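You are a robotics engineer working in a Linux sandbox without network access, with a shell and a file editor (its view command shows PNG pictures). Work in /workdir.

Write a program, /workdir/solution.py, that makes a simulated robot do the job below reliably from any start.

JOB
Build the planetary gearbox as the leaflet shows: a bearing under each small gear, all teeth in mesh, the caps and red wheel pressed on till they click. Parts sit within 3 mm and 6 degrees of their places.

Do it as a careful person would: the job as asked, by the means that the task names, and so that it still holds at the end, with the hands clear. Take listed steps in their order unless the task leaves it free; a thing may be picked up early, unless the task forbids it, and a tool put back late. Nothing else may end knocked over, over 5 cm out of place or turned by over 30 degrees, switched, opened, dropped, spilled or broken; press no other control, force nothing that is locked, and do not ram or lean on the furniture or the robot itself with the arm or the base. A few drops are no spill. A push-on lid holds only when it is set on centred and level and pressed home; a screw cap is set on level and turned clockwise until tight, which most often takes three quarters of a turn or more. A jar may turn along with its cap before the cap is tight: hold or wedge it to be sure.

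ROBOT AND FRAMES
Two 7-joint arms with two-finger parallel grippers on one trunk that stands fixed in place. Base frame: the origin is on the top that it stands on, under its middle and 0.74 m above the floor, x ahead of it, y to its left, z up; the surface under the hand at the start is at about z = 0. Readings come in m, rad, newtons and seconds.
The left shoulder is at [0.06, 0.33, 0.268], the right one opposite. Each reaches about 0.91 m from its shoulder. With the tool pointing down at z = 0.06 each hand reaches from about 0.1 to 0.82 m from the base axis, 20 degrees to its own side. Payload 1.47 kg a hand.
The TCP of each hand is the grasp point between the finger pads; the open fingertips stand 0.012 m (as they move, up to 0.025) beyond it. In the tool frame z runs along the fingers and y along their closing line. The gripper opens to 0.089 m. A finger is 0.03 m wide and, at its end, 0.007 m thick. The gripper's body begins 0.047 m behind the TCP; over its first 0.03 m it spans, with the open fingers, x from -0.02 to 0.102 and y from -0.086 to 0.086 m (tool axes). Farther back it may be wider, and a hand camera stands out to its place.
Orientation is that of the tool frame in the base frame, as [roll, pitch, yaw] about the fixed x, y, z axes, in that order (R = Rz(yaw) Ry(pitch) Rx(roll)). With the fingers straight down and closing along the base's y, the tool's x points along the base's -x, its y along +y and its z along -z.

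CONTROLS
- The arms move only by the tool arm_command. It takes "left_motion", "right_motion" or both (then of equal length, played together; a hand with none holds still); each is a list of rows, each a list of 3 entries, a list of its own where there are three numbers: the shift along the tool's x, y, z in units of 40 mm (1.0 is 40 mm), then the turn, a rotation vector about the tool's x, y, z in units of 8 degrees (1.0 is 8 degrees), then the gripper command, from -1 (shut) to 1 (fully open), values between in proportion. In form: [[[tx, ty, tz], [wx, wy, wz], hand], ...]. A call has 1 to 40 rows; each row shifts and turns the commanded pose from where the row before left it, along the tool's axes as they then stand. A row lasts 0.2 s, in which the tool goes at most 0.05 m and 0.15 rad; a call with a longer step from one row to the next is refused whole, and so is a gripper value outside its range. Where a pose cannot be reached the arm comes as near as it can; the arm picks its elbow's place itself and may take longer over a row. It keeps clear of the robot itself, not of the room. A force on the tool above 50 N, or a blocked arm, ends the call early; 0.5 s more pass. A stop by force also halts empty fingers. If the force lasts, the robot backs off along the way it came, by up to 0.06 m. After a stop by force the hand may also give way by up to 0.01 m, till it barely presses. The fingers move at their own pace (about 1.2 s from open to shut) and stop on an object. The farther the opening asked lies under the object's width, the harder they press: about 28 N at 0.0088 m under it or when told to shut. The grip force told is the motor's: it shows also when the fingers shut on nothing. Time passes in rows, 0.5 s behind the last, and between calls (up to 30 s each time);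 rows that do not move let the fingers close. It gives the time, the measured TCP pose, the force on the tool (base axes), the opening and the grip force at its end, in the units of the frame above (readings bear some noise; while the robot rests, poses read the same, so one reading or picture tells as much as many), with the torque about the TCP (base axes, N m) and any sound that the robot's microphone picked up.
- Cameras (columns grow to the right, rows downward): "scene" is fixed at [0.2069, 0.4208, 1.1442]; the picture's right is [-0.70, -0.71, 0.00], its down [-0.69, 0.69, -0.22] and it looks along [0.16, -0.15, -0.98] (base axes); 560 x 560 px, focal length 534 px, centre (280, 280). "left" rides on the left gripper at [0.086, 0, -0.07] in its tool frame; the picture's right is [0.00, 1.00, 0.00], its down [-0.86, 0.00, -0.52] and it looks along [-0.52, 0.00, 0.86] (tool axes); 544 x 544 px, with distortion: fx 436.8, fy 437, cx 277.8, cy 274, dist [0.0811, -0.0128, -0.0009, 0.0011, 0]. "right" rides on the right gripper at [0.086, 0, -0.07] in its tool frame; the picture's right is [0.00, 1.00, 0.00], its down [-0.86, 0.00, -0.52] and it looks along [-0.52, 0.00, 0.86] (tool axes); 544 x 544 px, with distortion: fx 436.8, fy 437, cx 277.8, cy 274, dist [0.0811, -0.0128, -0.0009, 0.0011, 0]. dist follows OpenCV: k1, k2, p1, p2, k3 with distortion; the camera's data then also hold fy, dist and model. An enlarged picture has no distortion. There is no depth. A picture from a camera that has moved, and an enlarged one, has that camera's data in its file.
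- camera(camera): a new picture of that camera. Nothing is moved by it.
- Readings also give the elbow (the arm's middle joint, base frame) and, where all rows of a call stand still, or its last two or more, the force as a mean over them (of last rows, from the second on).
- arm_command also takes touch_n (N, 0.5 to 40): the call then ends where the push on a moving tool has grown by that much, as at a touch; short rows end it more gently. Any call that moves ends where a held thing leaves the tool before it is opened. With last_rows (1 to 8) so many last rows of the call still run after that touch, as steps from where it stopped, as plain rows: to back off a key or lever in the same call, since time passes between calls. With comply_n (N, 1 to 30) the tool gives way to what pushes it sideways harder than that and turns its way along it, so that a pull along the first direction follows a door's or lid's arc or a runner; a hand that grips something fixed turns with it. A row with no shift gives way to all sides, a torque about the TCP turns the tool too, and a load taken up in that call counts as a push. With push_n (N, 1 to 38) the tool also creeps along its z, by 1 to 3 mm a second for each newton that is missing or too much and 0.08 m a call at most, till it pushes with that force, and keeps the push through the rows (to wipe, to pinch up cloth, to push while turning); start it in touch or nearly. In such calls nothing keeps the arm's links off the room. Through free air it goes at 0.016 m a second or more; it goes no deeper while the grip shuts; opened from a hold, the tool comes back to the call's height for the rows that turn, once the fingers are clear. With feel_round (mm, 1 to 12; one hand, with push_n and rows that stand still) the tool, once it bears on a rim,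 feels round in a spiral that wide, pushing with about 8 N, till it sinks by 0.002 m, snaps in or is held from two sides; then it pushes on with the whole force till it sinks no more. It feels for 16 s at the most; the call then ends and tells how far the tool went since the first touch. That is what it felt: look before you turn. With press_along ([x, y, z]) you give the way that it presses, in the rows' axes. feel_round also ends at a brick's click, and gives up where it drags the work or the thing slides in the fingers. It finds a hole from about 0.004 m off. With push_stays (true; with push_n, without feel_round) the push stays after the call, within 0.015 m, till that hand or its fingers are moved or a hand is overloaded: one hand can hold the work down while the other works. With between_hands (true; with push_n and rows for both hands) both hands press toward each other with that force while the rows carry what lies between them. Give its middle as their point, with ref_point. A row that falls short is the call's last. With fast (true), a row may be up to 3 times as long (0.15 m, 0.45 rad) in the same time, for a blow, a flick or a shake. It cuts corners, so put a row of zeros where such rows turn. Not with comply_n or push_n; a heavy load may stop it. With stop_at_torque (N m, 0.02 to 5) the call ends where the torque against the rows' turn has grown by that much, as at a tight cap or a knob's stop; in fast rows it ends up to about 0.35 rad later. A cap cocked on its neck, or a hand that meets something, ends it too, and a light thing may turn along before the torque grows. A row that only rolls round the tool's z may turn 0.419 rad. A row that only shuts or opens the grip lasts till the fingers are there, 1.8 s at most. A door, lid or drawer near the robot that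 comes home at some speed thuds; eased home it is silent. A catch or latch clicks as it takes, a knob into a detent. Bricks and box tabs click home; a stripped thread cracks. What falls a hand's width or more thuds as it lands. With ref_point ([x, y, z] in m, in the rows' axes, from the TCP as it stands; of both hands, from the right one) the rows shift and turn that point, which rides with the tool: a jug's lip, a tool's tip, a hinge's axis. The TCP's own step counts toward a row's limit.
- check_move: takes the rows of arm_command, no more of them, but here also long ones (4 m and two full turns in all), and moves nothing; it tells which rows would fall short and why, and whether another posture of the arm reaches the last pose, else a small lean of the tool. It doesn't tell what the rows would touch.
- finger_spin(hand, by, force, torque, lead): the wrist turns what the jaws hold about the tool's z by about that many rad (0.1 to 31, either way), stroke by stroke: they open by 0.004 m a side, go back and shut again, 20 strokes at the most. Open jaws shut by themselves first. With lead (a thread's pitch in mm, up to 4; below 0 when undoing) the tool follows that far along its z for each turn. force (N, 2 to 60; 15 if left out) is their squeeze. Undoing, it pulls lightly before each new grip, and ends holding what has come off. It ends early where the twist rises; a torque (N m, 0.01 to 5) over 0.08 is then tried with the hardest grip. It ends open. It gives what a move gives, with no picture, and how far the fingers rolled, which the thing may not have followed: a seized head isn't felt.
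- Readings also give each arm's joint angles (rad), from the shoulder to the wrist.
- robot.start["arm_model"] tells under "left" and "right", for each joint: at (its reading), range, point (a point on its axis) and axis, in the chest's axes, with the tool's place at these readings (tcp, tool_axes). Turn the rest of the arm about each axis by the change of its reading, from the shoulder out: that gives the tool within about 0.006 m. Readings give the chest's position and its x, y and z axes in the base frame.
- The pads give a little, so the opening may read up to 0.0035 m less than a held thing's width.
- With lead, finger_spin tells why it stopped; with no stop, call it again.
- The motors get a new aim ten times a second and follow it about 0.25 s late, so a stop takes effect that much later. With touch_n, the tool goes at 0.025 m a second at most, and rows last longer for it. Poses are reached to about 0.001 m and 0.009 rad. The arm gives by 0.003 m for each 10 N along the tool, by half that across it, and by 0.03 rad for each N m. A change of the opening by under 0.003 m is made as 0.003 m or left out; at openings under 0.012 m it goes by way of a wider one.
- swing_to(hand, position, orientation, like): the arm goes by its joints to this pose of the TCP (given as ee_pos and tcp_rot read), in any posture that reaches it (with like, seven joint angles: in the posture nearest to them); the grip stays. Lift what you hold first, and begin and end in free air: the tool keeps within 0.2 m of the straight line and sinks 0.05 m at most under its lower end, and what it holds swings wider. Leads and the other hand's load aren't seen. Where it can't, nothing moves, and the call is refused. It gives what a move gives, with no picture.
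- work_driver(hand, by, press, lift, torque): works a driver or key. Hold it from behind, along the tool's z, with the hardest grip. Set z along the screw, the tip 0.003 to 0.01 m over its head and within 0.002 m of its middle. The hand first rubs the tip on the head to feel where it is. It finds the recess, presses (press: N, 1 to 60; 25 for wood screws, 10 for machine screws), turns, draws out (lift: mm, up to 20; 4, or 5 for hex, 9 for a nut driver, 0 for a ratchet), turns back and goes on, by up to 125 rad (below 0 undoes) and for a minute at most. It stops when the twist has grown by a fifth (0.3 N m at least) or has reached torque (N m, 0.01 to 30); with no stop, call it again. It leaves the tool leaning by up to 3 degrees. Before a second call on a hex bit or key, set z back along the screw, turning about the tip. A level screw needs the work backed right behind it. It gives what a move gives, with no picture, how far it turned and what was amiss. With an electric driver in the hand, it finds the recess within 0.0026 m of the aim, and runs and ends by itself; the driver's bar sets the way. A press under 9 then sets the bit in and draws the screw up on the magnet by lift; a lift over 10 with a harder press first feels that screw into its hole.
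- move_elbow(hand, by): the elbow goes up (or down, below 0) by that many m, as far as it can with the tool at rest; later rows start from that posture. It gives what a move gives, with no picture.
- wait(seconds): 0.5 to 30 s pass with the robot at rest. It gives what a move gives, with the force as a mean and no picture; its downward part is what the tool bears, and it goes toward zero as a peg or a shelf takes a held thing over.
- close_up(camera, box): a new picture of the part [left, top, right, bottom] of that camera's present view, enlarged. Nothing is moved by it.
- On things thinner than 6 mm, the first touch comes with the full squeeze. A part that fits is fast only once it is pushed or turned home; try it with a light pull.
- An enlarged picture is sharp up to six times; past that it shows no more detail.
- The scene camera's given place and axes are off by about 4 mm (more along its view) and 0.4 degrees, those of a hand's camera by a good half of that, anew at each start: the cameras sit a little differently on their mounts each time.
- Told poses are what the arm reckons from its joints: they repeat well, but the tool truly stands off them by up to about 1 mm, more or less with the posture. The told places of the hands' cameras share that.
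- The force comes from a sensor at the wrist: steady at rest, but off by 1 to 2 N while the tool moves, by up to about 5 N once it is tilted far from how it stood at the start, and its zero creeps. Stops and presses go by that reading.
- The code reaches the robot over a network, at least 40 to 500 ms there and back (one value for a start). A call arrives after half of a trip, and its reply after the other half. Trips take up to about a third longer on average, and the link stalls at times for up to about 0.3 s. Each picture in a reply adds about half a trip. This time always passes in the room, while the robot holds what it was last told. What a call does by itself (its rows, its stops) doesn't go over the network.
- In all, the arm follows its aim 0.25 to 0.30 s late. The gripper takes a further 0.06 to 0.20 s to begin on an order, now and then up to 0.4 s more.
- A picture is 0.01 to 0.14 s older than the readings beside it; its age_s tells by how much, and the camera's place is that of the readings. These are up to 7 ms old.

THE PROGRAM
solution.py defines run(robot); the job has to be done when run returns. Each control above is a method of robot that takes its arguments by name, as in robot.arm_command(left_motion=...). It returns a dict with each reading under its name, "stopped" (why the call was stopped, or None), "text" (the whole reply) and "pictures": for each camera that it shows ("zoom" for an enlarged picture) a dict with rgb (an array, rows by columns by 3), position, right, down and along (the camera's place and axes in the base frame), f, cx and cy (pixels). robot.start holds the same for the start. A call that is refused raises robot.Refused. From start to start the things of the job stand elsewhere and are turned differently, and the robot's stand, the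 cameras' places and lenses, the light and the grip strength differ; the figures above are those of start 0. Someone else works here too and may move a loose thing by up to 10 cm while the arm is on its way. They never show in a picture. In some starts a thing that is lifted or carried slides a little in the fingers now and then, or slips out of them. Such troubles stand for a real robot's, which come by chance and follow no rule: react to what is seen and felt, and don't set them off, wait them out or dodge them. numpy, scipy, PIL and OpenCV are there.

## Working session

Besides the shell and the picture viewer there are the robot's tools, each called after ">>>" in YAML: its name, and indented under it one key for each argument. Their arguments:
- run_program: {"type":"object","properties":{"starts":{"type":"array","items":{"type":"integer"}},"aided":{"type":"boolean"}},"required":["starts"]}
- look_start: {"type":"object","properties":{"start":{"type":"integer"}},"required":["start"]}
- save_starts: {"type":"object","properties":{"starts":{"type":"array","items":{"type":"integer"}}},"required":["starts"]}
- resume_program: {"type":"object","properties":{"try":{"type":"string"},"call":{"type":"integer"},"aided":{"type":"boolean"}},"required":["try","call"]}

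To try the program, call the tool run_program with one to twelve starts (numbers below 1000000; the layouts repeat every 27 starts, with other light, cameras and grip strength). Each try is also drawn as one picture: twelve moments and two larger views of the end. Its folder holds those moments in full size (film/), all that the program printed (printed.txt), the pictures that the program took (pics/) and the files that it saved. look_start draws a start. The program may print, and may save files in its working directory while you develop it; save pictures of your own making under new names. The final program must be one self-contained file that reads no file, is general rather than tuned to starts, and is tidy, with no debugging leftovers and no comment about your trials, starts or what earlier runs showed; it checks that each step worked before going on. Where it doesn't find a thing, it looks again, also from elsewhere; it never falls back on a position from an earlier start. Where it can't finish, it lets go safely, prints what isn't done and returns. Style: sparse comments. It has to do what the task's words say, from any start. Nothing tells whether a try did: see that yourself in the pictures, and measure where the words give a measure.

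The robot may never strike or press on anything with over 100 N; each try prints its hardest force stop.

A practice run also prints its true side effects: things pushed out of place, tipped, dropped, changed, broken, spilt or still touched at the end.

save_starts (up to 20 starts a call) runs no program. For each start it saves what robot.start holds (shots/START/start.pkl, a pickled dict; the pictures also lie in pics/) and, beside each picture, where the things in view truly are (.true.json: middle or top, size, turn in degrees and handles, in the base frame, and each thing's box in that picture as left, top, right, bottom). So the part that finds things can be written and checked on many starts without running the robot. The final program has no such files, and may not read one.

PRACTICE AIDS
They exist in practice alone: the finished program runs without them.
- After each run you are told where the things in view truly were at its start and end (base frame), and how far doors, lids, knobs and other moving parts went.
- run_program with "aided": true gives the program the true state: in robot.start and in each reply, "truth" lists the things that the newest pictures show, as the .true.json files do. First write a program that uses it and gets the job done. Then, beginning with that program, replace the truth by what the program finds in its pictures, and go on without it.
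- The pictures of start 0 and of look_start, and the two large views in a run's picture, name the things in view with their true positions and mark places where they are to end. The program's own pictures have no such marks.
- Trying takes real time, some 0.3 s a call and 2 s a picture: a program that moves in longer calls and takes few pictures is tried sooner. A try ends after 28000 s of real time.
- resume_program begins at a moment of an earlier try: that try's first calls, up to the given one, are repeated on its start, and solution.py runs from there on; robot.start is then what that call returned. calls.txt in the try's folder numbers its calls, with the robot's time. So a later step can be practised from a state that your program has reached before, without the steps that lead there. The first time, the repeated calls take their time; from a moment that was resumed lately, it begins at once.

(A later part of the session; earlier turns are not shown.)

```bash
cd /workdir && cat dev/p1_geometry.py dev/p2_parts.py dev/p3_arms.py
```

```text
"""Builds the planetary gearbox: bearings, sun, planets, ring, spacers, cover, caps, drive wheel."""
import contextlib
import copy
import itertools
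from dataclasses import dataclass

import cv2
import numpy as np
from scipy.optimize import least_squares
from scipy.spatial.transform import Rotation

MM = 1e-3
DEG = np.pi / 180
UP = np.array([0., 0., 1.])
HANDS = ('left', 'right')


class Trouble(Exception):
    """A step went wrong in a way that another attempt may mend."""


# ---------------------------------------------------------------- poses

def pose(at=(0, 0, 0), turn=(0, 0, 0)):
    T = np.eye(4)
    T[:3, :3] = Rotation.from_rotvec(turn).as_matrix()
    T[:3, 3] = at
    return T


def flat(x, y, z=0., yaw=0.):
    return pose((x, y, z), (0, 0, yaw))


def inverse(T):
    U = np.eye(4)
    U[:3, :3] = T[:3, :3].T
    U[:3, 3] = -T[:3, 3] @ T[:3, :3]
    return U


def apply(T, points):
    return np.asarray(points) @ T[:3, :3].T + T[:3, 3]


def shifted(T, by):
    return pose(by) @ T


def raised(T, by):
    return shifted(T, by * UP)


def turned(T, turn, about=None):
    about = T[:3, 3] if about is None else about
    return pose(about, turn) @ shifted(T, -np.asarray(about))


def turn_of(R):
    return Rotation.from_matrix(R[..., :3, :3]).as_rotvec()


def yaw_of(T):
    return np.arctan2(T[1, 0], T[0, 0])


def level(T, z=0.):
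    return flat(*T[:2, 3], z, yaw_of(T))


def lean_of(T):
    return np.arccos(np.clip(T[2, 2], -1, 1))


def wrap(angle, period=2 * np.pi):
    return (angle + period / 2) % period - period / 2


def norm(v):
    return np.linalg.norm(v, axis=-1)


def unit(v):
    return v / np.maximum(norm(v), 1e-12)[..., None]


def heading(angle):
    angle = np.asarray(angle, float)
    return np.stack([np.cos(angle), np.sin(angle), 0 * angle], -1)


def apart(a, b):
    return norm(np.asarray(a)[..., :2] - np.asarray(b)[..., :2])


def grid(*axes):
    return np.stack(np.meshgrid(*axes, indexing='ij'), -1).reshape(-1, len(axes))


def span(half, step):
    n = int(round(half / step))
    return np.arange(-n, n + 1) * step


# ---------------------------------------------------------------- the parts

PLATE, PIN_TOP, POST_TOP = 10.3 * MM, 26.4 * MM, 59.8 * MM
PIN_ANGLES = np.array([90, 210, 330]) * DEG
PINS = np.vstack([np.zeros(3), 36 * MM * heading(PIN_ANGLES)])
POSTS = 60 * MM * np.array([[1, 1, 0], [-1, 1, 0], [-1, -1, 0], [1, -1, 0]])
GEAR_PITCH, RING_PITCH = 30 * DEG, 10 * DEG


def rim(r, z, at=(0, 0, 0), count=48):
    """Edge points of a circle (mm), each with its tangent."""
    a = (np.arange(count) + .5) * 2 * np.pi / count
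    return np.hstack([(r * heading(a) + z * UP) * MM + at, heading(a + np.pi / 2)])


def stroke(a, b, count):
    a, b = np.array(a) * MM, np.array(b) * MM
    s = (np.arange(count)[:, None] + .5) / count
    return np.hstack([a + s * (b - a), np.tile(unit(b - a), (count, 1))])


def around(edges, times):
    """The edges and their mirror images, repeated round the axis."""
    edges = np.vstack([edges, edges * [1, -1, 1, 1, -1, 1]])
    turns = [flat(0, 0, 0, 2 * np.pi * i / times)[:3, :3] for i in range(times)]
    return np.vstack([(edges.reshape(-1, 3) @ R.T).reshape(-1, 6) for R in turns])


def chain(corners, z, count):
    return np.vstack([stroke((*a, z), (*b, z), count) for a, b in zip(corners, corners[1:])])


def drum(r, low, high, at=(0, 0, 0), bore=0.):
    return [at[0], at[1], r * MM, low * MM, high * MM, bore * MM]


@dataclass
class Shape:
    """Edges to fit, drums that hide them, and the drums whose sides show as lines."""
    edges: np.ndarray
    drums: np.ndarray
    sides: np.ndarray

    @property
    def radius(self):
        return (norm(self.drums[:, :2]) + self.drums[:, 2]).max()

    @property
    def height(self):
        return self.drums[:, 4].max()


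def shape(edges, drums, sides=()):
    drums = np.array(drums)
    return Shape(np.vstack(edges), drums, drums[list(sides)])


def gear_teeth():
    return around(chain([(14.2, 1.89), (15.6, 2.12), (17, 2.1), (18.3, 1.65), (19.2, 1.2)], 14.05, 2), 12)


def gear_drums(bore):
    teeth = [drum(2.1, 0, 14, r * MM * heading(a)) for a in np.arange(12) * GEAR_PITCH for r in (15.5, 18.3)]
    return [drum(14.2, 0, 14, bore=bore)] + teeth


def base_shape():
    edges, studs = [around(stroke((75.05, 0, 10.3), (75.05, 62, 10.3), 10), 4)], []
    for p in PINS:
        edges += [rim(2.8, 26.4, p, 16), rim(3.8, 24.85, p, 16), rim(5.4, 13.35, p, 16)]
        studs.append(drum(3.8, 13.4, 24.9, p))
    for p in POSTS:
        edges += [rim(3, 59.75, p, 24), rim(4, 58.3, p, 24)]
        studs.append(drum(4, 10.3, 58.3, p))
    plate = [drum(17, 0, 10, p * MM) for p in grid(span(58, 19.3), span(58, 19.3))]
    return shape(edges, studs + plate, range(8))


def cover_shape():
    diagonal = heading(45 * DEG)
    spokes = [stroke(a * diagonal + (4.3, -4.3, 8), b * diagonal + (4.3, -4.3, 8), n)
              for a, b, n in ((15, 28, 3), (43, 74, 8))]
    circles = [rim(41.05, 8, count=80), rim(30.9, 8, count=64), rim(14.1, 8, count=32)]
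    circles += [rim(10.05, 8, p, 24) for p in POSTS]
    circles = np.vstack(circles)
    circles = circles[(abs(abs(circles[:, 0]) - abs(circles[:, 1])) > 9.5 * MM) | (norm(circles[:, :2]) > 85 * MM)]
    holes = [rim(6.6, 8, count=32)] + [rim(4.43, 8, p, 24) for p in POSTS]
    drums = [drum(41, 0, 8, bore=31), drum(14, 0, 8, bore=6.6)] + [drum(10, 0, 8, p, 4.4) for p in POSTS]
    drums += [drum(6.2, 0, 8, r * MM * unit(p)) for p in POSTS for r in np.arange(18, 74, 6)]
    return shape([circles, around(np.vstack(spokes), 4), *holes], drums)


def ring_shape():
    flanks = np.vstack([stroke((52.87, 1.23, 15.8), (57.22, 3.64, 15.8), 3),
                        stroke((57.22, 3.9, 15.8), (57.15, 4.7, 15.8), 1)])
    teeth = [drum(2, 0, 16, 54.6 * MM * heading(a)) for a in np.arange(36) * RING_PITCH]
    return shape([rim(66, 15.8, count=140), rim(66, 0, count=70), around(flanks, 36)], [drum(66, 0, 16, bore=57.3)] + teeth)


def wheel_shape():
    a = np.arange(129) * np.pi / 64
    outline = list((16.5 + .58 * np.cos(16 * a))[:, None] * heading(a)[:, :2])
    return shape([chain(outline, 18, 1), chain(outline, 0, 1)], [drum(16.5, 0, 18)])


SHAPES = {
    'base': base_shape(),
    'bearing': shape([rim(11, 6.6), rim(10.57, 7), rim(9.29, 7), rim(5.7, 7), rim(4.36, 7), rim(3.95, 6.6), rim(11, .35)],
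                     [drum(11, 0, 6.8, bore=4)]),
    'sun': shape([gear_teeth(), rim(10.25, 25.05), rim(11.47, 23.8), rim(11.47, 14.05), rim(4.8, 49.9), rim(5.98, 48.2),
                  rim(5.98, 25.05)],
                 [drum(11.47, 14, 24), drum(5.98, 24, 48.4), drum(4.8, 48, 49.9)] + gear_drums(0), (0, 1)),
    'planet': shape([gear_teeth(), rim(11.06, 25), rim(11.49, 24.55), rim(11.49, 14.05), rim(5.44, 25), rim(4.9, 24.5)],
                    [drum(11.49, 14, 24.8, bore=4.9)] + gear_drums(4.9), (0,)),
    'ring': ring_shape(),
    'spacer': shape([rim(8, 29), rim(8, 0), rim(5.4, 29), rim(4.37, 28.3)], [drum(8, 0, 29, bore=4.4)], (0,)),
    'cover': cover_shape(),
    'cap': shape([rim(8.95, 1.2), rim(7.5, 15.8)], [drum(9, 1, 13), drum(7.5, 0, 15.8)], (0,)),
    'wheel': wheel_shape(),
    'mug': shape([rim(42, 95)], [drum(44, 0, 95)]),
}


@dataclass
class Kind:
    """count and colour; the turn after which it looks the same; where and how wide it is gripped (m)."""
    count: int
    colour: str
    pitch: float = 0.
    width: float = 0.
    tips: float = 0.


KINDS = {
    'base': Kind(1, 'grey', 90 * DEG),
    'bearing': Kind(4, 'red', 0, .022, .001),
    'sun': Kind(1, 'yellow', GEAR_PITCH, .023, .0157),
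    'planet': Kind(3, 'blue', GEAR_PITCH, .023, .0157),
    'ring': Kind(1, 'orange', RING_PITCH, .0155, .005),
    'spacer': Kind(4, 'black', 0, .016, .010),
    'cover': Kind(1, 'white', 90 * DEG, .082, .0005),
    'cap': Kind(4, 'green', 0, .018, .0025),
    'wheel': Kind(1, 'red', 22.5 * DEG, .034, .003),
    'mug': Kind(0, 'green'),
}
RACK_HEIGHT, REST_HEIGHT = 12 * MM, 10 * MM


@dataclass(eq=False)
class Thing:
    """doubt: the size of a pixel (m) in the picture that placed it."""
    kind: str
    pose: np.ndarray
    doubt: float = 0.

    @property
    def shape(self):
        return SHAPES[self.kind]

    @property
    def middle(self):
        return apply(self.pose, self.shape.height / 2 * UP)


# ---------------------------------------------------------------- the robot's shape and reach

WIDE_OPEN = .0889
DOWN = pose(turn=(0, np.pi, 0))
MAST = np.array([drum(50, 0, 40), drum(42, 40, 85)] + [drum(34, 80, 105, (x, 0)) for x in span(.056, .028)])
POLE = np.array([[-.01 - .25 * h, 0, .1 + h, .026] for h in np.arange(0, .72, .03)] + [[-.17, 0, .88, .13]])


def tip_reach(gap):
    """How far the fingertips stand beyond the TCP."""
    return np.sqrt(.055 ** 2 - (gap / 2 - .009) ** 2) - .0297


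def tool_at(tips, yaw, pitch=0., gap=0.):
    """The tool's pose with its fingertips' middle at tips and its camera side toward yaw."""
    return pose(tips, yaw * UP) @ pose(turn=(np.pi, 0, 0)) @ pose(turn=(0, pitch, 0)) @ pose(-tip_reach(gap) * UP)


def finger_boxes(gap):
    tip, y = tip_reach(gap), gap / 2
    return np.array([[(-.016, y, tip - .06), (.016, y + .015, tip)], [(-.016, -y - .015, tip - .06), (.016, -y, tip)]])


def gripper_balls(gap):
    """Rows of x, y, z, radius in the tool frame."""
    tip, y = tip_reach(gap), gap / 2
    across = span(.012, .004)
    finger = [(x, y + .0035, tip - h, .0036) for x in across for h in (.0036, .008)]
    finger += [(x, y + .007, tip - h, .0074) for x in span(.009, .0045) for h in np.arange(.015, .05, .007)]
    knuckle = np.array([0, .061 + .36 * (gap - .02), -.045 - .36 * (gap - .02), .011])
    finger += list(np.linspace((0, y + .01, tip - .05, .014), knuckle - (0, .008, 0, 0), 5))
    body = [(0, y, z, r) for y in (.012, .03) for z, r in ((-.073, .031), (-.1, .034), (-.135, .038))]
    half = np.array(finger + body)
    rest = [(.093, 0, -.084, .023), (.068, 0, -.105, .011), (.05, 0, -.117, .011), (-.042, 0, -.094, .022),
            (-.042, 0, -.112, .022), (0, 0, -.175, .05)]
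    return np.vstack([half, half * [1, -1, 1, 1], rest])


def shape_balls(form):
    """Small balls on the outside of a shape."""
    rims = [rim(max(r / MM - 2, .1), z / MM, (x, y, 0), max(int(r / MM), 1))[:, :3]
            for x, y, r, low, high, _ in form.drums for z in (low + .002, high - .002)]
    points = np.vstack(rims)
    return np.c_[points, np.full(len(points), .002)]


def carried(T, balls):
    """The balls at each of the poses T."""
    at = balls[:, :3] @ np.swapaxes(T[..., :3, :3], -1, -2) + T[..., None, :3, 3]
    return np.concatenate([at, np.broadcast_to(balls[:, 3:], at.shape[:-1] + (1,))], -1)


class Chain:
    """One arm's kinematics, for many postures at once."""

    def __init__(self, start, hand):
        model = start['arm_model'][hand]
        chest = pose(start['chest position'])
        chest[:3, :3] = np.transpose(start['chest axes'])
        self.zero, self.limits = np.array(model['at']), np.array(model['range'])
        self.points, self.axes = apply(chest, model['point']), unit(np.array(model['axis']) @ chest[:3, :3].T)
        self.tool = chest @ pose(model['tcp'], turn_of(np.transpose(model['tool_axes'])))
        self.signs = np.where(np.arange(7) % 2, 1, np.sign(self.axes[0, 2]))
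        self.shoulder = self.points[0]

    def forward(self, q):
        """Tool poses, and each joint's point and axis."""
        T = np.tile(np.eye(4), (len(q), 1, 1))
        points, axes = [], []
        for point, axis, angle in zip(self.points, self.axes, (q - self.zero).T):
            points.append(T[:, :3, :3] @ point + T[:, :3, 3])
            axes.append(T[:, :3, :3] @ axis)
            joint = np.tile(np.eye(4), (len(q), 1, 1))
            joint[:, :3, :3] = Rotation.from_rotvec(angle[:, None] * axis).as_matrix()
            joint[:, :3, 3] = point - joint[:, :3, :3] @ point
            T = T @ joint
        return T @ self.tool, np.stack(points, 1), np.stack(axes, 1)

    def solve(self, tools):
        """Elbow-up postures for the tool poses, and which of them are comfortably within range."""
        tools = np.asarray(tools)
        out = tools[:, :3, 3] - .247 * tools[:, :3, 2] - self.shoulder
        azimuth = np.arctan2(out[:, 1], out[:, 0])
        q = np.tile([0, 0, 0, 2.1, 0, 1.2, 0], (len(tools), 1))
        q[:, 0], q[:, 6] = azimuth, wrap(azimuth - np.arctan2(tools[:, 1, 0], tools[:, 0, 0]))
        q *= self.signs
        for _ in range(18):
            T, points, axes = self.forward(q)
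            error = np.c_[tools[:, :3, 3] - T[:, :3, 3], turn_of(tools[:, :3, :3] @ np.swapaxes(T[:, :3, :3], 1, 2))]
            J = np.concatenate([np.cross(axes, T[:, None, :3, 3] - points), axes], -1)
            J[:, 2] = 0
            step = (J @ np.linalg.solve(np.swapaxes(J, 1, 2) @ J + 2e-5 * np.eye(6), error[..., None]))[..., 0]
            q += step / np.maximum(abs(step).max(1, keepdims=True) / .4, 1)
        q[:, 6] = wrap(q[:, 6])
        room = np.minimum(q - self.limits[:, 0], self.limits[:, 1] - q)
        fine = (norm(error) < 3e-4) & (room > [.1, .1, 0, .015, .1, .1, .2]).all(1) & (q[:, 3] > .62) & (q[:, 5] > .25)
        return q, fine

    def balls(self, q):
        """Balls that cover the links from the shoulder to the wrist."""
        _, p, a = self.forward(q)
        foot = lambda point, i: p[:, i] + a[:, i] * ((point - p[:, i]) * a[:, i]).sum(-1, keepdims=True)
        corners = [p[:, 1], p[:, 2], p[:, 3], foot(p[:, 3], 4), p[:, 5], foot(p[:, 5], 6), p[:, 6]]
        links = ((0, 1, 5, .075), (1, 2, 1, .085), (2, 3, 1, .07), (3, 4, 7, .06), (4, 5, 2, .055), (5, 6, 2, .047))
        return np.stack([np.c_[corners[i] + s * (corners[j] - corners[i]), np.full(len(q), r)]
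                         for i, j, n, r in links for s in np.arange(1, n + 1) / n], 1)

    def column(self):
        return np.array([drum(66, 0, 14, self.shoulder), drum(53, 0, 200, self.shoulder), drum(75, 170, 330, self.shoulder),
                         drum(26, 0, 55, self.shoulder - (.085, 0, 0))])


def gap_to_drums(balls, drums):
    """For each pose, the least distance of its balls to the drums."""
    r = apart(balls[..., None, :], drums)
    side = np.maximum(r - drums[:, 2], np.where(drums[:, 5] > 0, drums[:, 5] - r, -1))
    rise = np.maximum(balls[..., 2:3] - drums[:, 4], drums[:, 3] - balls[..., 2:3])
    distance = np.hypot(side.clip(0), rise.clip(0)) + np.maximum(side, rise).clip(None, 0)
    return (distance.min(-1) - balls[..., 3]).min(-1)


def gap_to_balls(balls, others):
    return (norm(balls[..., None, :3] - others[:, :3]) - others[:, 3] - balls[..., 3:]).min((-1, -2))


def gap_to_things(balls, things):
    least = np.full(len(balls), 1.)
    for thing in things:
        reach = np.hypot(thing.shape.radius, thing.shape.height / 2) + .03
        near = norm(balls[..., :3] - thing.middle) - balls[..., 3] < reach
        poses, which = near.any(1), near.any(0)
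        if poses.any():
            local = balls[poses][:, which]
            local = np.concatenate([apply(inverse(thing.pose), local[..., :3]), local[..., 3:]], -1)
            least[poses] = np.minimum(least[poses], gap_to_drums(local, thing.shape.drums))
    return least


LEAFLET_LEAN = 60 * DEG


class Room:
    """What stands fixed. The leaflet's frame has x toward the wall behind it and y to its left."""

    def __init__(self, leaflet, chains):
        self.leaflet, self.chains = leaflet, chains
        self.drums = np.vstack([MAST] + [c.column() for c in chains.values()])

    def local(self, points):
        return apply(inverse(self.leaflet), points)

    def gap_to_leaflet(self, points):
        x, y, z = np.moveaxis(self.local(points), -1, 0)
        out = np.stack([abs(y) - .215, z * np.cos(LEAFLET_LEAN) - x * np.sin(LEAFLET_LEAN) - .004, z - .265, x - .21], -1)
        return norm(out.clip(0)) + out.max(-1).clip(None, 0)

    def gap(self, hand, links, gripper):
        balls = np.concatenate([links, gripper], 1)
        x, y, _ = np.moveaxis(self.local(balls[..., :3]), -1, 0)
        fixed = np.minimum(self.gap_to_leaflet(balls[..., :3]), .27 - .12 * abs(y) - x) - balls[..., 3]
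        others = np.vstack([MAST] + [c.column() for h, c in self.chains.items() if h != hand])
        return np.min([fixed.min(1), gap_to_drums(links, others), gap_to_drums(gripper, self.drums),
                       gap_to_balls(balls, POLE), (links[..., 2] - links[..., 3]).min(1)], 0)

    def on_table(self, points):
        x, y, _ = np.moveaxis(self.local(points), -1, 0)
        return (x > -.62) & (x < .2) & (abs(y) < .72)

    def in_sight(self, eye, points, balls):
        """Which points no leaflet, column, mast or link (balls) hides from the eye."""
        balls = np.vstack([balls, POLE])
        way = eye - points
        share = np.clip(((balls[:, :3] - points[:, None]) * way[:, None]).sum(-1) / (way * way).sum(-1)[:, None], 0, 1)
        free = (norm(points[:, None] + share[..., None] * way[:, None] - balls[:, :3]) > balls[:, 3]).all(1)
        steps = np.minimum(np.arange(0, .28, .02)[:, None, None] / way[:, 2:], 1)
        free &= (self.gap_to_leaflet(points + steps * way) > .006).all(0)
        return free & ~behind_drums(points + MM * UP, eye, self.drums)
```

```bash
cd /workdir && cat dev/p4_views.py dev/p5_finding.py dev/p6_control.py
```

```text
# ---------------------------------------------------------------- pictures

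class View:
    """A picture with its camera; mount corrects the told place of a hand camera."""

    def __init__(self, picture, mount=np.eye(4)):
        told = pose(picture['position'])
        told[:3, :3] = Rotation.from_matrix(np.transpose([picture[k] for k in ('right', 'down', 'along')])).as_matrix()
        self.told, self.frame = told, told @ mount
        self.rgb = np.ascontiguousarray(picture['rgb'])
        self.f = picture['f']
        self.centre = np.array([picture['cx'], picture['cy']]) - .5
        self.bend = picture['dist'][:2] if picture.get('dist') is not None else (0, 0)
        self.size = np.array(self.rgb.shape[1::-1])

    @property
    def eye(self):
        return self.frame[:3, 3]

    def stretch(self, u):
        r2 = np.minimum((u * u).sum(-1, keepdims=True), 2)
        return 1 + r2 * (self.bend[0] + r2 * self.bend[1])

    def project(self, points):
        q = (np.asarray(points) - self.eye) @ self.frame[:3, :3]
        u = q[..., :2] / np.maximum(q[..., 2:], 1e-3)
        return np.clip(u * self.stretch(u) * self.f + self.centre, -2e4, 2e4)

    def drop(self, pixels, z=0.):
        """Where the pixels' rays meet the level z."""
        u = v = (np.asarray(pixels, float) - self.centre) / self.f
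        for _ in range(5):
            v = u / self.stretch(v)
        ray = np.concatenate([v, np.ones_like(v[..., :1])], -1) @ self.frame[:3, :3].T
        return self.eye + ray * (z - self.eye[2]) / np.minimum(ray[..., 2:], -1e-3)

    def inside(self, pixels, margin=0):
        return np.all((pixels >= margin) & (pixels <= self.size - 1 - margin), -1)

    def scale(self, point):
        """Pixels per metre at a point."""
        return self.f / max((point - self.eye) @ self.frame[:3, 2], .02)

    def lookup(self, image, pixels):
        i = np.clip(np.rint(pixels).astype(int), 0, self.size - 1)
        return image[i[..., 1], i[..., 0]]

    def tones(self, blur):
        return cv2.GaussianBlur(np.sqrt(self.rgb.astype(np.float32) + 4), (0, 0), blur)


def behind_drums(points, eye, drums, slack=.25 * MM):
    """Which points the drums hide from the eye (all in the drums' frame)."""
    ray = unit(eye - points)[:, None]
    start = points[:, None, :2] - drums[:, :2]
    rise = np.where(abs(ray[..., 2]) < 1e-6, 1e-6, ray[..., 2])
    ends = np.stack([(drums[:, 3] + slack - points[:, 2:]) / rise, (drums[:, 4] - slack - points[:, 2:]) / rise])
    near, far = np.maximum(ends.min(0), 0), np.minimum(ends.max(0), norm(eye - points)[:, None])
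    way = ray[..., :2]
    closest = np.clip(-(start * way).sum(-1) / np.maximum((way * way).sum(-1), 1e-9), near, far)
    least = norm(start + closest[..., None] * way)
    most = np.maximum(norm(start + near[..., None] * way), norm(start + far[..., None] * way))
    return ((far > near) & (least < drums[:, 2] - slack) & (most > drums[:, 5] + slack)).any(1)


def behind_boxes(points, eye, boxes):
    way = (eye - points)[:, None]
    way = np.where(abs(way) < 1e-9, 1e-9, way)
    ends = np.stack([(boxes[:, 0] - points[:, None]) / way, (boxes[:, 1] - points[:, None]) / way])
    return (np.maximum(ends.min(0).max(-1), 0) < np.minimum(ends.max(0).min(-1), 1)).any(1)


def hidden(points, eye, screens):
    """screens: pairs of a pose and the drums or boxes that stand there."""
    out = np.zeros(len(points), bool)
    for T, solids in screens:
        test = behind_drums if solids.ndim == 2 else behind_boxes
        out |= test(apply(inverse(T), points), apply(inverse(T), eye), solids)
    return out


def visible_edges(view, form, T, screens):
    eye = apply(inverse(T), view.eye)
    edges = [form.edges]
    for x, y, r, low, high, _ in form.sides:
        away = apart(eye, (x, y))
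        if away > 1.5 * r:
            for sign in (-1, 1):
                foot = (x, y, 0) + r * heading(np.arctan2(eye[1] - y, eye[0] - x) + sign * np.arccos(r / away))
                count = int(np.clip((high - low) / (1.5 * MM), 3, 20))
                edges.append(stroke((foot + low * UP) / MM, (foot + high * UP) / MM, count))
    edges = np.vstack(edges)
    points = apply(T, edges[:, :3])
    seen = view.inside(view.project(points), 4) & ~hidden(points, view.eye, [(T, form.drums), *screens])
    return edges[seen]


def edge_pixels(view, edges, T):
    """Where the edges fall in the picture, and their normals there."""
    at = view.project(apply(T, edges[:, :3]))
    along = unit(view.project(apply(T, edges[:, :3] + 1e-4 * edges[:, 3:])) - at)
    return at, along[:, ::-1] * [-1, 1]


class Fit:
    """Lays a shape's edges on those of a picture.

    spread: how far the pose may be off, as shifts along and turns about the columns of axes.
    """

    def __init__(self, view, form, guess, spread, screens=(), axes=np.eye(3), pivot=None):
        self.view, self.form, self.guess, self.screens, self.axes = view, form, guess, screens, axes
        self.spread = np.array(spread, float)
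        self.pivot = apply(guess, form.height / 2 * UP) if pivot is None else pivot
        self.scale = view.scale(self.pivot)
        self.tones = view.tones(.8)
        self.noise = max(np.median(norm(np.diff(self.tones, axis=1))), .012)

    def pose(self, change):
        return shifted(turned(self.guess, self.axes @ change[3:], self.pivot), self.axes @ change[:3])

    def slopes(self, edges, change):
        at, normal = edge_pixels(self.view, edges, self.pose(change))
        moved = [self.view.project(apply(self.pose(change + d), edges[:, :3])) for d in 1e-5 * np.eye(6)]
        return at, normal, (np.stack(moved, -1) - at[..., None]) / 1e-5

    def search(self, shifts, turns, step, keep):
        """The best few of a grid of shifts and turns."""
        blur = max(.5 * step * self.scale, 1.)
        tones = self.view.tones(blur)
        gx, gy = (cv2.Sobel(tones, cv2.CV_32F, *d) * blur / 8 for d in ((1, 0), (0, 1)))
        tensor = np.stack([(gx * gx).sum(-1), 2 * (gx * gy).sum(-1), (gy * gy).sum(-1)], -1)
        found = []
        for turn in turns:
            change = np.r_[0, 0, 0, turn]
            edges = visible_edges(self.view, self.form, self.pose(change), self.screens)
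            if len(edges) < 12:
                continue
            at, n, slope = self.slopes(edges[np.random.default_rng(0).permutation(len(edges))[:260]], change)
            t = self.view.lookup(tensor, at + np.einsum('pij,sj->spi', slope[..., :3], shifts))
            across = (t * np.c_[n[:, 0] ** 2, n[:, 0] * n[:, 1], n[:, 1] ** 2]).sum(-1)
            total = t[..., 0] + t[..., 2]
            score = ((2 * across - total).clip(0) / (total + 1e-9) * np.sqrt(total) / (np.sqrt(total) + .25)).mean(1)
            found += [(score[i], np.r_[shifts[i], turn]) for i in np.argsort(-score)[:30]]
        best = []
        for _, change in sorted(found, key=lambda f: -f[0]):
            reach = np.r_[1, 1, 1, [self.form.radius] * 3]
            if len(best) < keep and all(norm((change - other) * reach) > 1.9 * step for other in best):
                best.append(change)
        return best

    def nearest_edges(self, at, normal, width):
        """For each point the offset of the likeliest edge along its normal, and a weight."""
        offsets = span(max(2.5 * width, 4), .5)
        where = (at[:, None] + offsets[:, None] * normal[:, None]).astype(np.float32)
        profile = cv2.remap(self.tones, where[..., 0], where[..., 1], cv2.INTER_CUBIC, borderMode=cv2.BORDER_REPLICATE)
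        g = norm(profile[:, 2:] - profile[:, :-2])
        before, mid, after = g[:, :-2], g[:, 1:-1], g[:, 2:]
        place = offsets[2:-2] + .25 * (after - before) / np.maximum(2 * mid - before - after, 1e-6)
        worth = np.where((mid >= before) & (mid > after), mid ** 2 / (mid ** 2 + (3.5 * self.noise) ** 2), 0)
        worth = worth * np.exp(-.5 * (place / width) ** 2)
        rows, best = np.arange(len(at)), worth.argmax(1)
        return np.clip(place[rows, best], -3 * width, 3 * width), worth[rows, best]

    def refine(self, change, width):
        """The nearest good pose, with the share of its edges that the picture bears out."""
        for i, w in enumerate(np.r_[np.geomspace(max(width * self.scale, 1.3), 1.3, 9), 1.3, 1.3, 1.3]):
            if i % 4 == 0:
                edges = visible_edges(self.view, self.form, self.pose(change), self.screens)
                if len(edges) < 12:
                    return 0., change
            at, normal, slope = self.slopes(edges, change)
            offset, weight = self.nearest_edges(at, normal, w)
            J = np.einsum('pij,pi->pj', slope, normal)
            trust = weight * min(1., 60 / len(edges)) / (.6 * w) ** 2
            stiffness = np.diag(self.spread ** -2.)
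            change = change + np.linalg.solve((J.T * trust) @ J + stiffness, (J.T * trust) @ offset - stiffness @ change)
        return weight.mean(), change

    def solve(self, reach=(0, 0, 0), turns=((0, 0, 0),), step=.6 * MM, keep=3):
        starts = self.search(grid(*(span(r, step) for r in reach)), turns, step, keep)
        tries = [self.refine(change, .5 * step) for change in starts]
        quality, change = max(tries, key=lambda t: t[0], default=(0., np.zeros(6)))
        return self.pose(change), quality


def yaws(half, step):
    return span(half, step)[:, None] * UP


# ---------------------------------------------------------------- finding things in wide pictures

# The leaflet's figures: across and up the sheet (mm), and how dark and how red each is.
FIGURES = [(-148, 213, 1.2, 0), (-49, 209, .55, 0), (51, 209, .5, 0), (150, 211, .7, -.3),
           (-147, 127, .7, .45), (-48, 119, .45, .1), (51, 119, .4, .05), (150, 117, .4, .1),
           (-150, 34, .45, .25), (-23, 45, .9, .25), (127, 43, .9, .3)]


def log_colours(rgb, blur):
    """Per pixel: red over green, blue over green, and brightness, all as logarithms."""
    logs = np.log(cv2.GaussianBlur(rgb.astype(np.float32), (0, 0), blur) + 6)
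    return np.stack([logs[..., 0] - logs[..., 1], logs[..., 2] - logs[..., 1], logs.max(-1)], -1)


def on_leaflet(sheet):
    across, up = np.moveaxis(np.array(sheet) * MM, -1, 0)
    return np.stack([up * np.cos(LEAFLET_LEAN), -across, .002 + up * np.sin(LEAFLET_LEAN)], -1)


def find_leaflet(views):
    """The leaflet's pose, and how well each view bears it out. The first view's camera is the least exact."""
    marks = on_leaflet([[(u + side, v) for side in (0, -46, 46)] for u, v, _, _ in FIGURES])
    looks = np.array(FIGURES)[:, 2:]
    layers = []
    for view in views:
        scale = view.f / norm(view.eye - (.5, 0, .1))
        layers.append([np.log(cv2.GaussianBlur(view.rgb.astype(np.float32), (0, 0), r * scale) + 6) for r in (.009, .002)])

    def score(places, yaw, inset):
        outline = [[(u, inset), (u, -inset)] for u in (-195, -95, -75, 50, 70, 175, 195)]
        outline += [[(side * (210 - inset), v), (side * (210 + inset), v)] for side in (-1, 1) for v in (15, 45)]
        shift = np.c_[places, np.zeros(len(places))][:, None, None]
        figures, borders = (apply(flat(0, 0, 0, yaw), points) + shift for points in (marks, on_leaflet(outline)))
        support = []
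        for view, (soft, sharp) in zip(views, layers):
            pixels = view.project(figures)
            figure, paper = view.lookup(soft, pixels[:, :, 0]), view.lookup(sharp, pixels[:, :, 1:])
            ink = paper.mean(2) - figure
            dark, red = ink[..., 1], ink[..., 1] - ink[..., 0]
            misfit = ((np.log(dark.clip(.02) / looks[:, 0]) / .5) ** 2 + ((red - looks[:, 1]) / .17) ** 2
                      + ((paper[:, :, 0, 1] - paper[:, :, 1, 1]) / .25) ** 2
                      + ((paper[..., 0] - paper[..., 2]).max(2) - .35).clip(0) ** 2 / .1 ** 2)
            inked = np.exp(-.5 * misfit) * view.inside(pixels).all(-1)
            pixels = view.project(borders)
            paper, wood = np.moveaxis(view.lookup(sharp, pixels), 2, 0)
            paler = paper - wood
            misfit = ((paler[..., 2] - paler[..., 0] - .42) / .15) ** 2 + (paler[..., 1] / .2).clip(None, 0) ** 2
            edged = np.exp(-.5 * misfit) * view.inside(pixels).all(-1)
            support.append(np.sqrt(inked).sum(1) + .5 * edged.sum(1))
        return np.transpose(support)

    def best(xs, ys, turns, inset, trust):
        places = grid(xs, ys)
        support = np.array([score(places, yaw, inset) for yaw in turns])
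        scores = support.sum(-1) - (1 - trust) * support[..., 0]
        i, j = np.unravel_index(scores.argmax(), scores.shape)
        return scores[i, j], *places[j], turns[i], tuple(support[i, j])

    rough = sorted(best(np.arange(.2, .8, .0125), span(.5, .0125), [yaw], 10, 1) for yaw in span(120, 4) * DEG)
    _, x, y, yaw, _ = max(best(x + span(.02, .004), y + span(.02, .004), yaw + span(4, 2) * DEG, 8, 1)
                          for _, x, y, yaw, _ in rough[-6:])
    _, x, y, yaw, support = best(x + span(.08, .004), y + span(.08, .004), yaw + span(7, 1) * DEG, 5, .35)
    return flat(x, y, 0, yaw), np.array(support)


def wood_colour(colours):
    red, blue, _ = colours.T
    woody = (red > .08) & (red < .45) & (blue < -.22) & (blue > -.6)
    return np.median(colours[woody], 0) if woody.sum() > 300 else None


def colour_masks(colours):
    """colours: as from log_colours, less those of the table's wood."""
    red, blue, light = np.moveaxis(colours, -1, 0)
    wood = (abs(red) < .11) & (blue < .15) & (blue > -.2) & (light > -.55)
    blur = lambda image: cv2.blur(image.astype(np.float32), (61, 61))
    light = light - blur(light * wood) / (blur(wood) + .03)
    flush = red + .55 * blue
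    plain = (red > -.4) & (abs(flush) < .14) & (blue > .17)
    return {
        'wood': wood,
        'blue': (red < -.25) & (blue > .5) | (flush < -.17) & (blue > .36),
        'yellow': (red < .05 - .15 * blue) & (red > -.3) & (blue < -.33),
        'orange': (red > .09 - .2 * blue) & (red > .1) & (blue < .14 - .42 * red),
        'green': (flush < -.33) & (blue < .3) & (red < -.3),
        'red': (flush > .17) & (blue > .14 - .42 * red) & (light > -1.4),
        'black': (light < -.58) & (abs(red) < .3) & (blue > -.3) & (blue < .45),
        'grey': plain & (light < -.25) & (light > -1.5),
        'white': plain & (light > -.25),
    }


SILHOUETTES = {
    'bearing': [drum(9.3, 6.5, 7)],
    'sun': [drum(18.5, 0, 14), drum(11.5, 14, 25), drum(6, 25, 50)],
    'planet': [drum(18.5, 0, 14), drum(11.5, 14, 25)],
    'ring': [drum(6, 0, 16, .06 * heading(a)) for a in np.arange(72) * 5 * DEG],
    'cover': [*SHAPES['cover'].drums[1:]] + [drum(5, 0, 8, .036 * heading(a)) for a in np.arange(36) * 10 * DEG],
    'base': SHAPES['base'].drums[8:],
}


def silhouette(view, kind, T):
    mask = np.zeros(view.rgb.shape[:2], np.uint8)
    circle = heading(np.arange(12) * 30 * DEG)
    for x, y, r, low, high, _ in SILHOUETTES.get(kind, SHAPES[kind].drums):
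        corners = view.project(apply(T, np.vstack([(x, y, z) + r * circle for z in (low, high)])))
        cv2.fillConvexPoly(mask, cv2.convexHull(np.rint(corners * 4).astype(np.int32)), 1, shift=2)
    return mask


def centroid(mask):
    m = cv2.moments(mask, True)
    return np.array([m['m10'], m['m01']]) / max(m['m00'], 1)


def match_blob(view, blob, kind, T):
    """Slides a thing over the table till its silhouette covers the blob; gives the overlap and the pose."""
    middle = Thing(kind, T).middle
    goal = view.drop(centroid(blob), middle[2])
    T = shifted(T, goal - middle)
    drawn = silhouette(view, kind, T)
    if not .4 < drawn.sum() / blob.sum() < 2.5:
        return 0., T
    T = shifted(T, goal - view.drop(centroid(drawn), middle[2]))
    drawn = silhouette(view, kind, T)
    return (drawn & blob).sum() / (drawn | blob).sum(), T


def resting_poses(kind):
    """The ways in which a thing may stand on the table."""
    if kind in ('base', 'cover'):
        return [flat(0, 0, .008 * (kind == 'cover'), yaw) for yaw in np.arange(0, 90, 6) * DEG]
    return [flat(0, 0, RACK_HEIGHT * (kind == 'bearing'))]


def spot_things(view, masks, clear):
    """The things that show whole within the clear part of a picture."""
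    found = []
    border = cv2.dilate((~clear).astype(np.uint8), np.ones((3, 3), np.uint8), borderValue=1) > 0
    for colour in {kind.colour for kind in KINDS.values()}:
        mask = masks[colour].astype(np.uint8)
        if colour in ('grey', 'white', 'black', 'orange'):
            mask = cv2.morphologyEx(mask, cv2.MORPH_OPEN, np.ones((3, 3), np.uint8))
        count, labels, stats, middles = cv2.connectedComponentsWithStats(mask & clear)
        for i in range(1, count):
            size = stats[i, cv2.CC_STAT_AREA] / view.scale(view.drop(middles[i])) ** 2
            if stats[i, cv2.CC_STAT_AREA] < 14 or size < (.002 if colour in ('grey', 'white', 'orange') else 6e-5):
                continue
            blob = (labels == i).astype(np.uint8)
            outline = max(cv2.findContours(blob, cv2.RETR_EXTERNAL, cv2.CHAIN_APPROX_NONE)[0], key=len)
            if colour not in ('white', 'orange'):
                cv2.drawContours(blob, [outline], -1, 1, -1)
            if view.lookup(border, outline[:, 0]).mean() > (.08 if size > .002 else .02):
                continue
            if colour == 'black' and masks['wood'][cv2.dilate(blob, np.ones((13, 13), np.uint8)) > blob].mean() < .5:
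                continue
            overlap, T, kind = max(((*match_blob(view, blob, kind, T), kind) for kind in KINDS
                                    if KINDS[kind].colour == colour for T in resting_poses(kind)), key=lambda m: m[0])
            if overlap > {'cover': .5, 'bearing': .5, 'ring': .55, 'base': .72}.get(kind, .6):
                found.append(Thing(kind, T, 1 / view.scale(T[:3, 3]) / overlap ** 2))
    return found


# ---------------------------------------------------------------- working one arm

class Arm:
    """aim and opening are what the arm was last told; load is the held thing in the tool frame."""

    def __init__(self, robot, hand):
        self.robot, self.hand, self.reply = robot, hand, robot.start
        self.chain = Chain(robot.start, hand)
        self.aim, self.opening, self.load = self.tool, WIDE_OPEN, None
        self.mount, self.calibrated, self.seats = np.eye(4), False, []
        self.lens = self.take(robot.start['pictures'][hand])

    def read(self, name):
        return np.array(self.reply[f'{self.hand}_{name}'])

    @property
    def tool(self):
        return pose(self.read('ee_pos'), Rotation.from_euler('xyz', self.read('tcp_rot')).as_rotvec())

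    @property
    def joints(self):
        return self.read('joint angles')

    @property
    def gap(self):
        return float(self.read('finger_gap'))

    @property
    def seat(self):
        """The camera's told place in the tool frame, averaged against the noise of the readings."""
        seats = np.array(self.seats)
        return pose(seats[:, :3, 3].mean(0), Rotation.from_matrix(seats[:, :3, :3]).mean().as_rotvec())

    def tool_in(self, view):
        return view.told @ inverse(self.seat)

    def body(self, gap=None):
        """The balls of the gripper and of what it holds, in the tool frame."""
        balls = gripper_balls(self.gap if gap is None else gap)
        return balls if self.load is None else np.vstack([balls, carried(self.load.pose, shape_balls(self.load.shape))])

    def balls(self):
        return np.vstack([self.chain.balls(self.joints[None])[0], carried(self.tool, self.body())])

    def send(self, rows, **options):
        rows = [[list(map(float, shift / .04)), list(map(float, turn / (8 * DEG))), 2 * self.opening / WIDE_OPEN - 1]
                for shift, turn in rows]
        self.reply = self.robot.arm_command(**{f'{self.hand}_motion': rows}, **options)
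        return self.reply['stopped'] is None

    def follow(self, poses, **options):
        """One row to each pose; False if something stopped the arm."""
        for i in range(0, len(poses), 40):
            path = [self.aim, *poses[i:i + 40]]
            steps = [inverse(a) @ b for a, b in zip(path, path[1:])]
            done = self.send([(T[:3, 3], turn_of(T)) for T in steps], **options)
            done = done and norm(self.tool[:3, 3] - path[-1][:3, 3]) < .012
            self.aim = path[-1]
            if not done:
                self.aim = self.reached(path)
                return False
        return True

    def reached(self, path):
        """After a stop the arm's aim lies on its path, as far along as the tool got."""
        poses = np.array([T for a, b in zip(path, path[1:]) for T in line(a, b, .0004)])
        off = norm(poses[:, :3, 3] - self.tool[:3, 3]) + .05 * norm(turn_of(poses @ inverse(self.tool)))
        return poses[off.argmin()] if off.min() < .004 else self.tool

    def slide(self, goal, step=.02, **options):
        return self.follow(line(self.aim, goal, step), **options)

    def rise(self, by, step=.015):
        return self.slide(raised(self.aim, by), step)

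    def open(self, opening):
        self.opening = float(np.clip(opening, 0, WIDE_OPEN))
        self.send([(np.zeros(3), np.zeros(3))])

    def swing(self, q):
        goal = self.chain.forward(q[None])[0][0]
        self.reply = self.robot.swing_to(hand=self.hand, position=goal[:3, 3].tolist(), like=q.tolist(),
                                         orientation=Rotation.from_matrix(goal[:3, :3]).as_euler('xyz').tolist())
        done = norm(self.tool[:3, 3] - goal[:3, 3]) < .005
        self.aim = goal if done else self.tool
        return done

    def take(self, picture):
        view = View(picture, self.mount)
        self.seats.append(inverse(self.tool) @ view.told)
        out = unit((self.aim[:3, 3] - self.chain.shoulder) * (1, 1, 0))
        log('   wander', np.array([out, np.cross(UP, out), UP]) @ (self.tool_in(view) - self.aim)[:3, 3] / MM, turn_of(self.tool_in(view) @ inverse(self.aim)) / MM)
        return view

    def look(self):
        return self.take(self.robot.camera(camera=self.hand)['pictures'][self.hand])

    def sight(self, tool):
        """The camera as it would stand with the tool at that pose."""
        view = copy.copy(self.lens)
        view.frame = tool @ self.seat @ self.mount
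        return view

    def zoom(self, point, half):
        """An enlarged picture of what lies within half of the point."""
        view = self.sight(self.aim)
        side = int(np.clip(2.2 * half * view.scale(point), 92, view.size[0] - 1))
        corner = np.clip(view.project(point) - side / 2, 0, view.size - side).astype(int)
        reply = self.robot.close_up(camera=self.hand, box=[*corner.tolist(), *(corner + side).tolist()])
        return self.take(reply['pictures']['zoom'])

    def screens(self, view):
        """What of the hand and its load can hide things in the view."""
        tool = self.tool_in(view)
        held = [(tool @ self.load.pose, self.load.shape.drums)] if self.load else []
        return [(tool, finger_boxes(self.gap))] + held


def line(start, goal, step):
    """Poses on the straight way to the goal, at most step apart."""
    shift, turn = goal[:3, 3] - start[:3, 3], turn_of(goal @ inverse(start))
    count = int(np.ceil(max(norm(shift) / step, norm(turn) / min(.12, 30 * step), 1)))
    return [shifted(turned(start, turn * s), shift * s) for s in np.arange(1, count + 1) / count]
```

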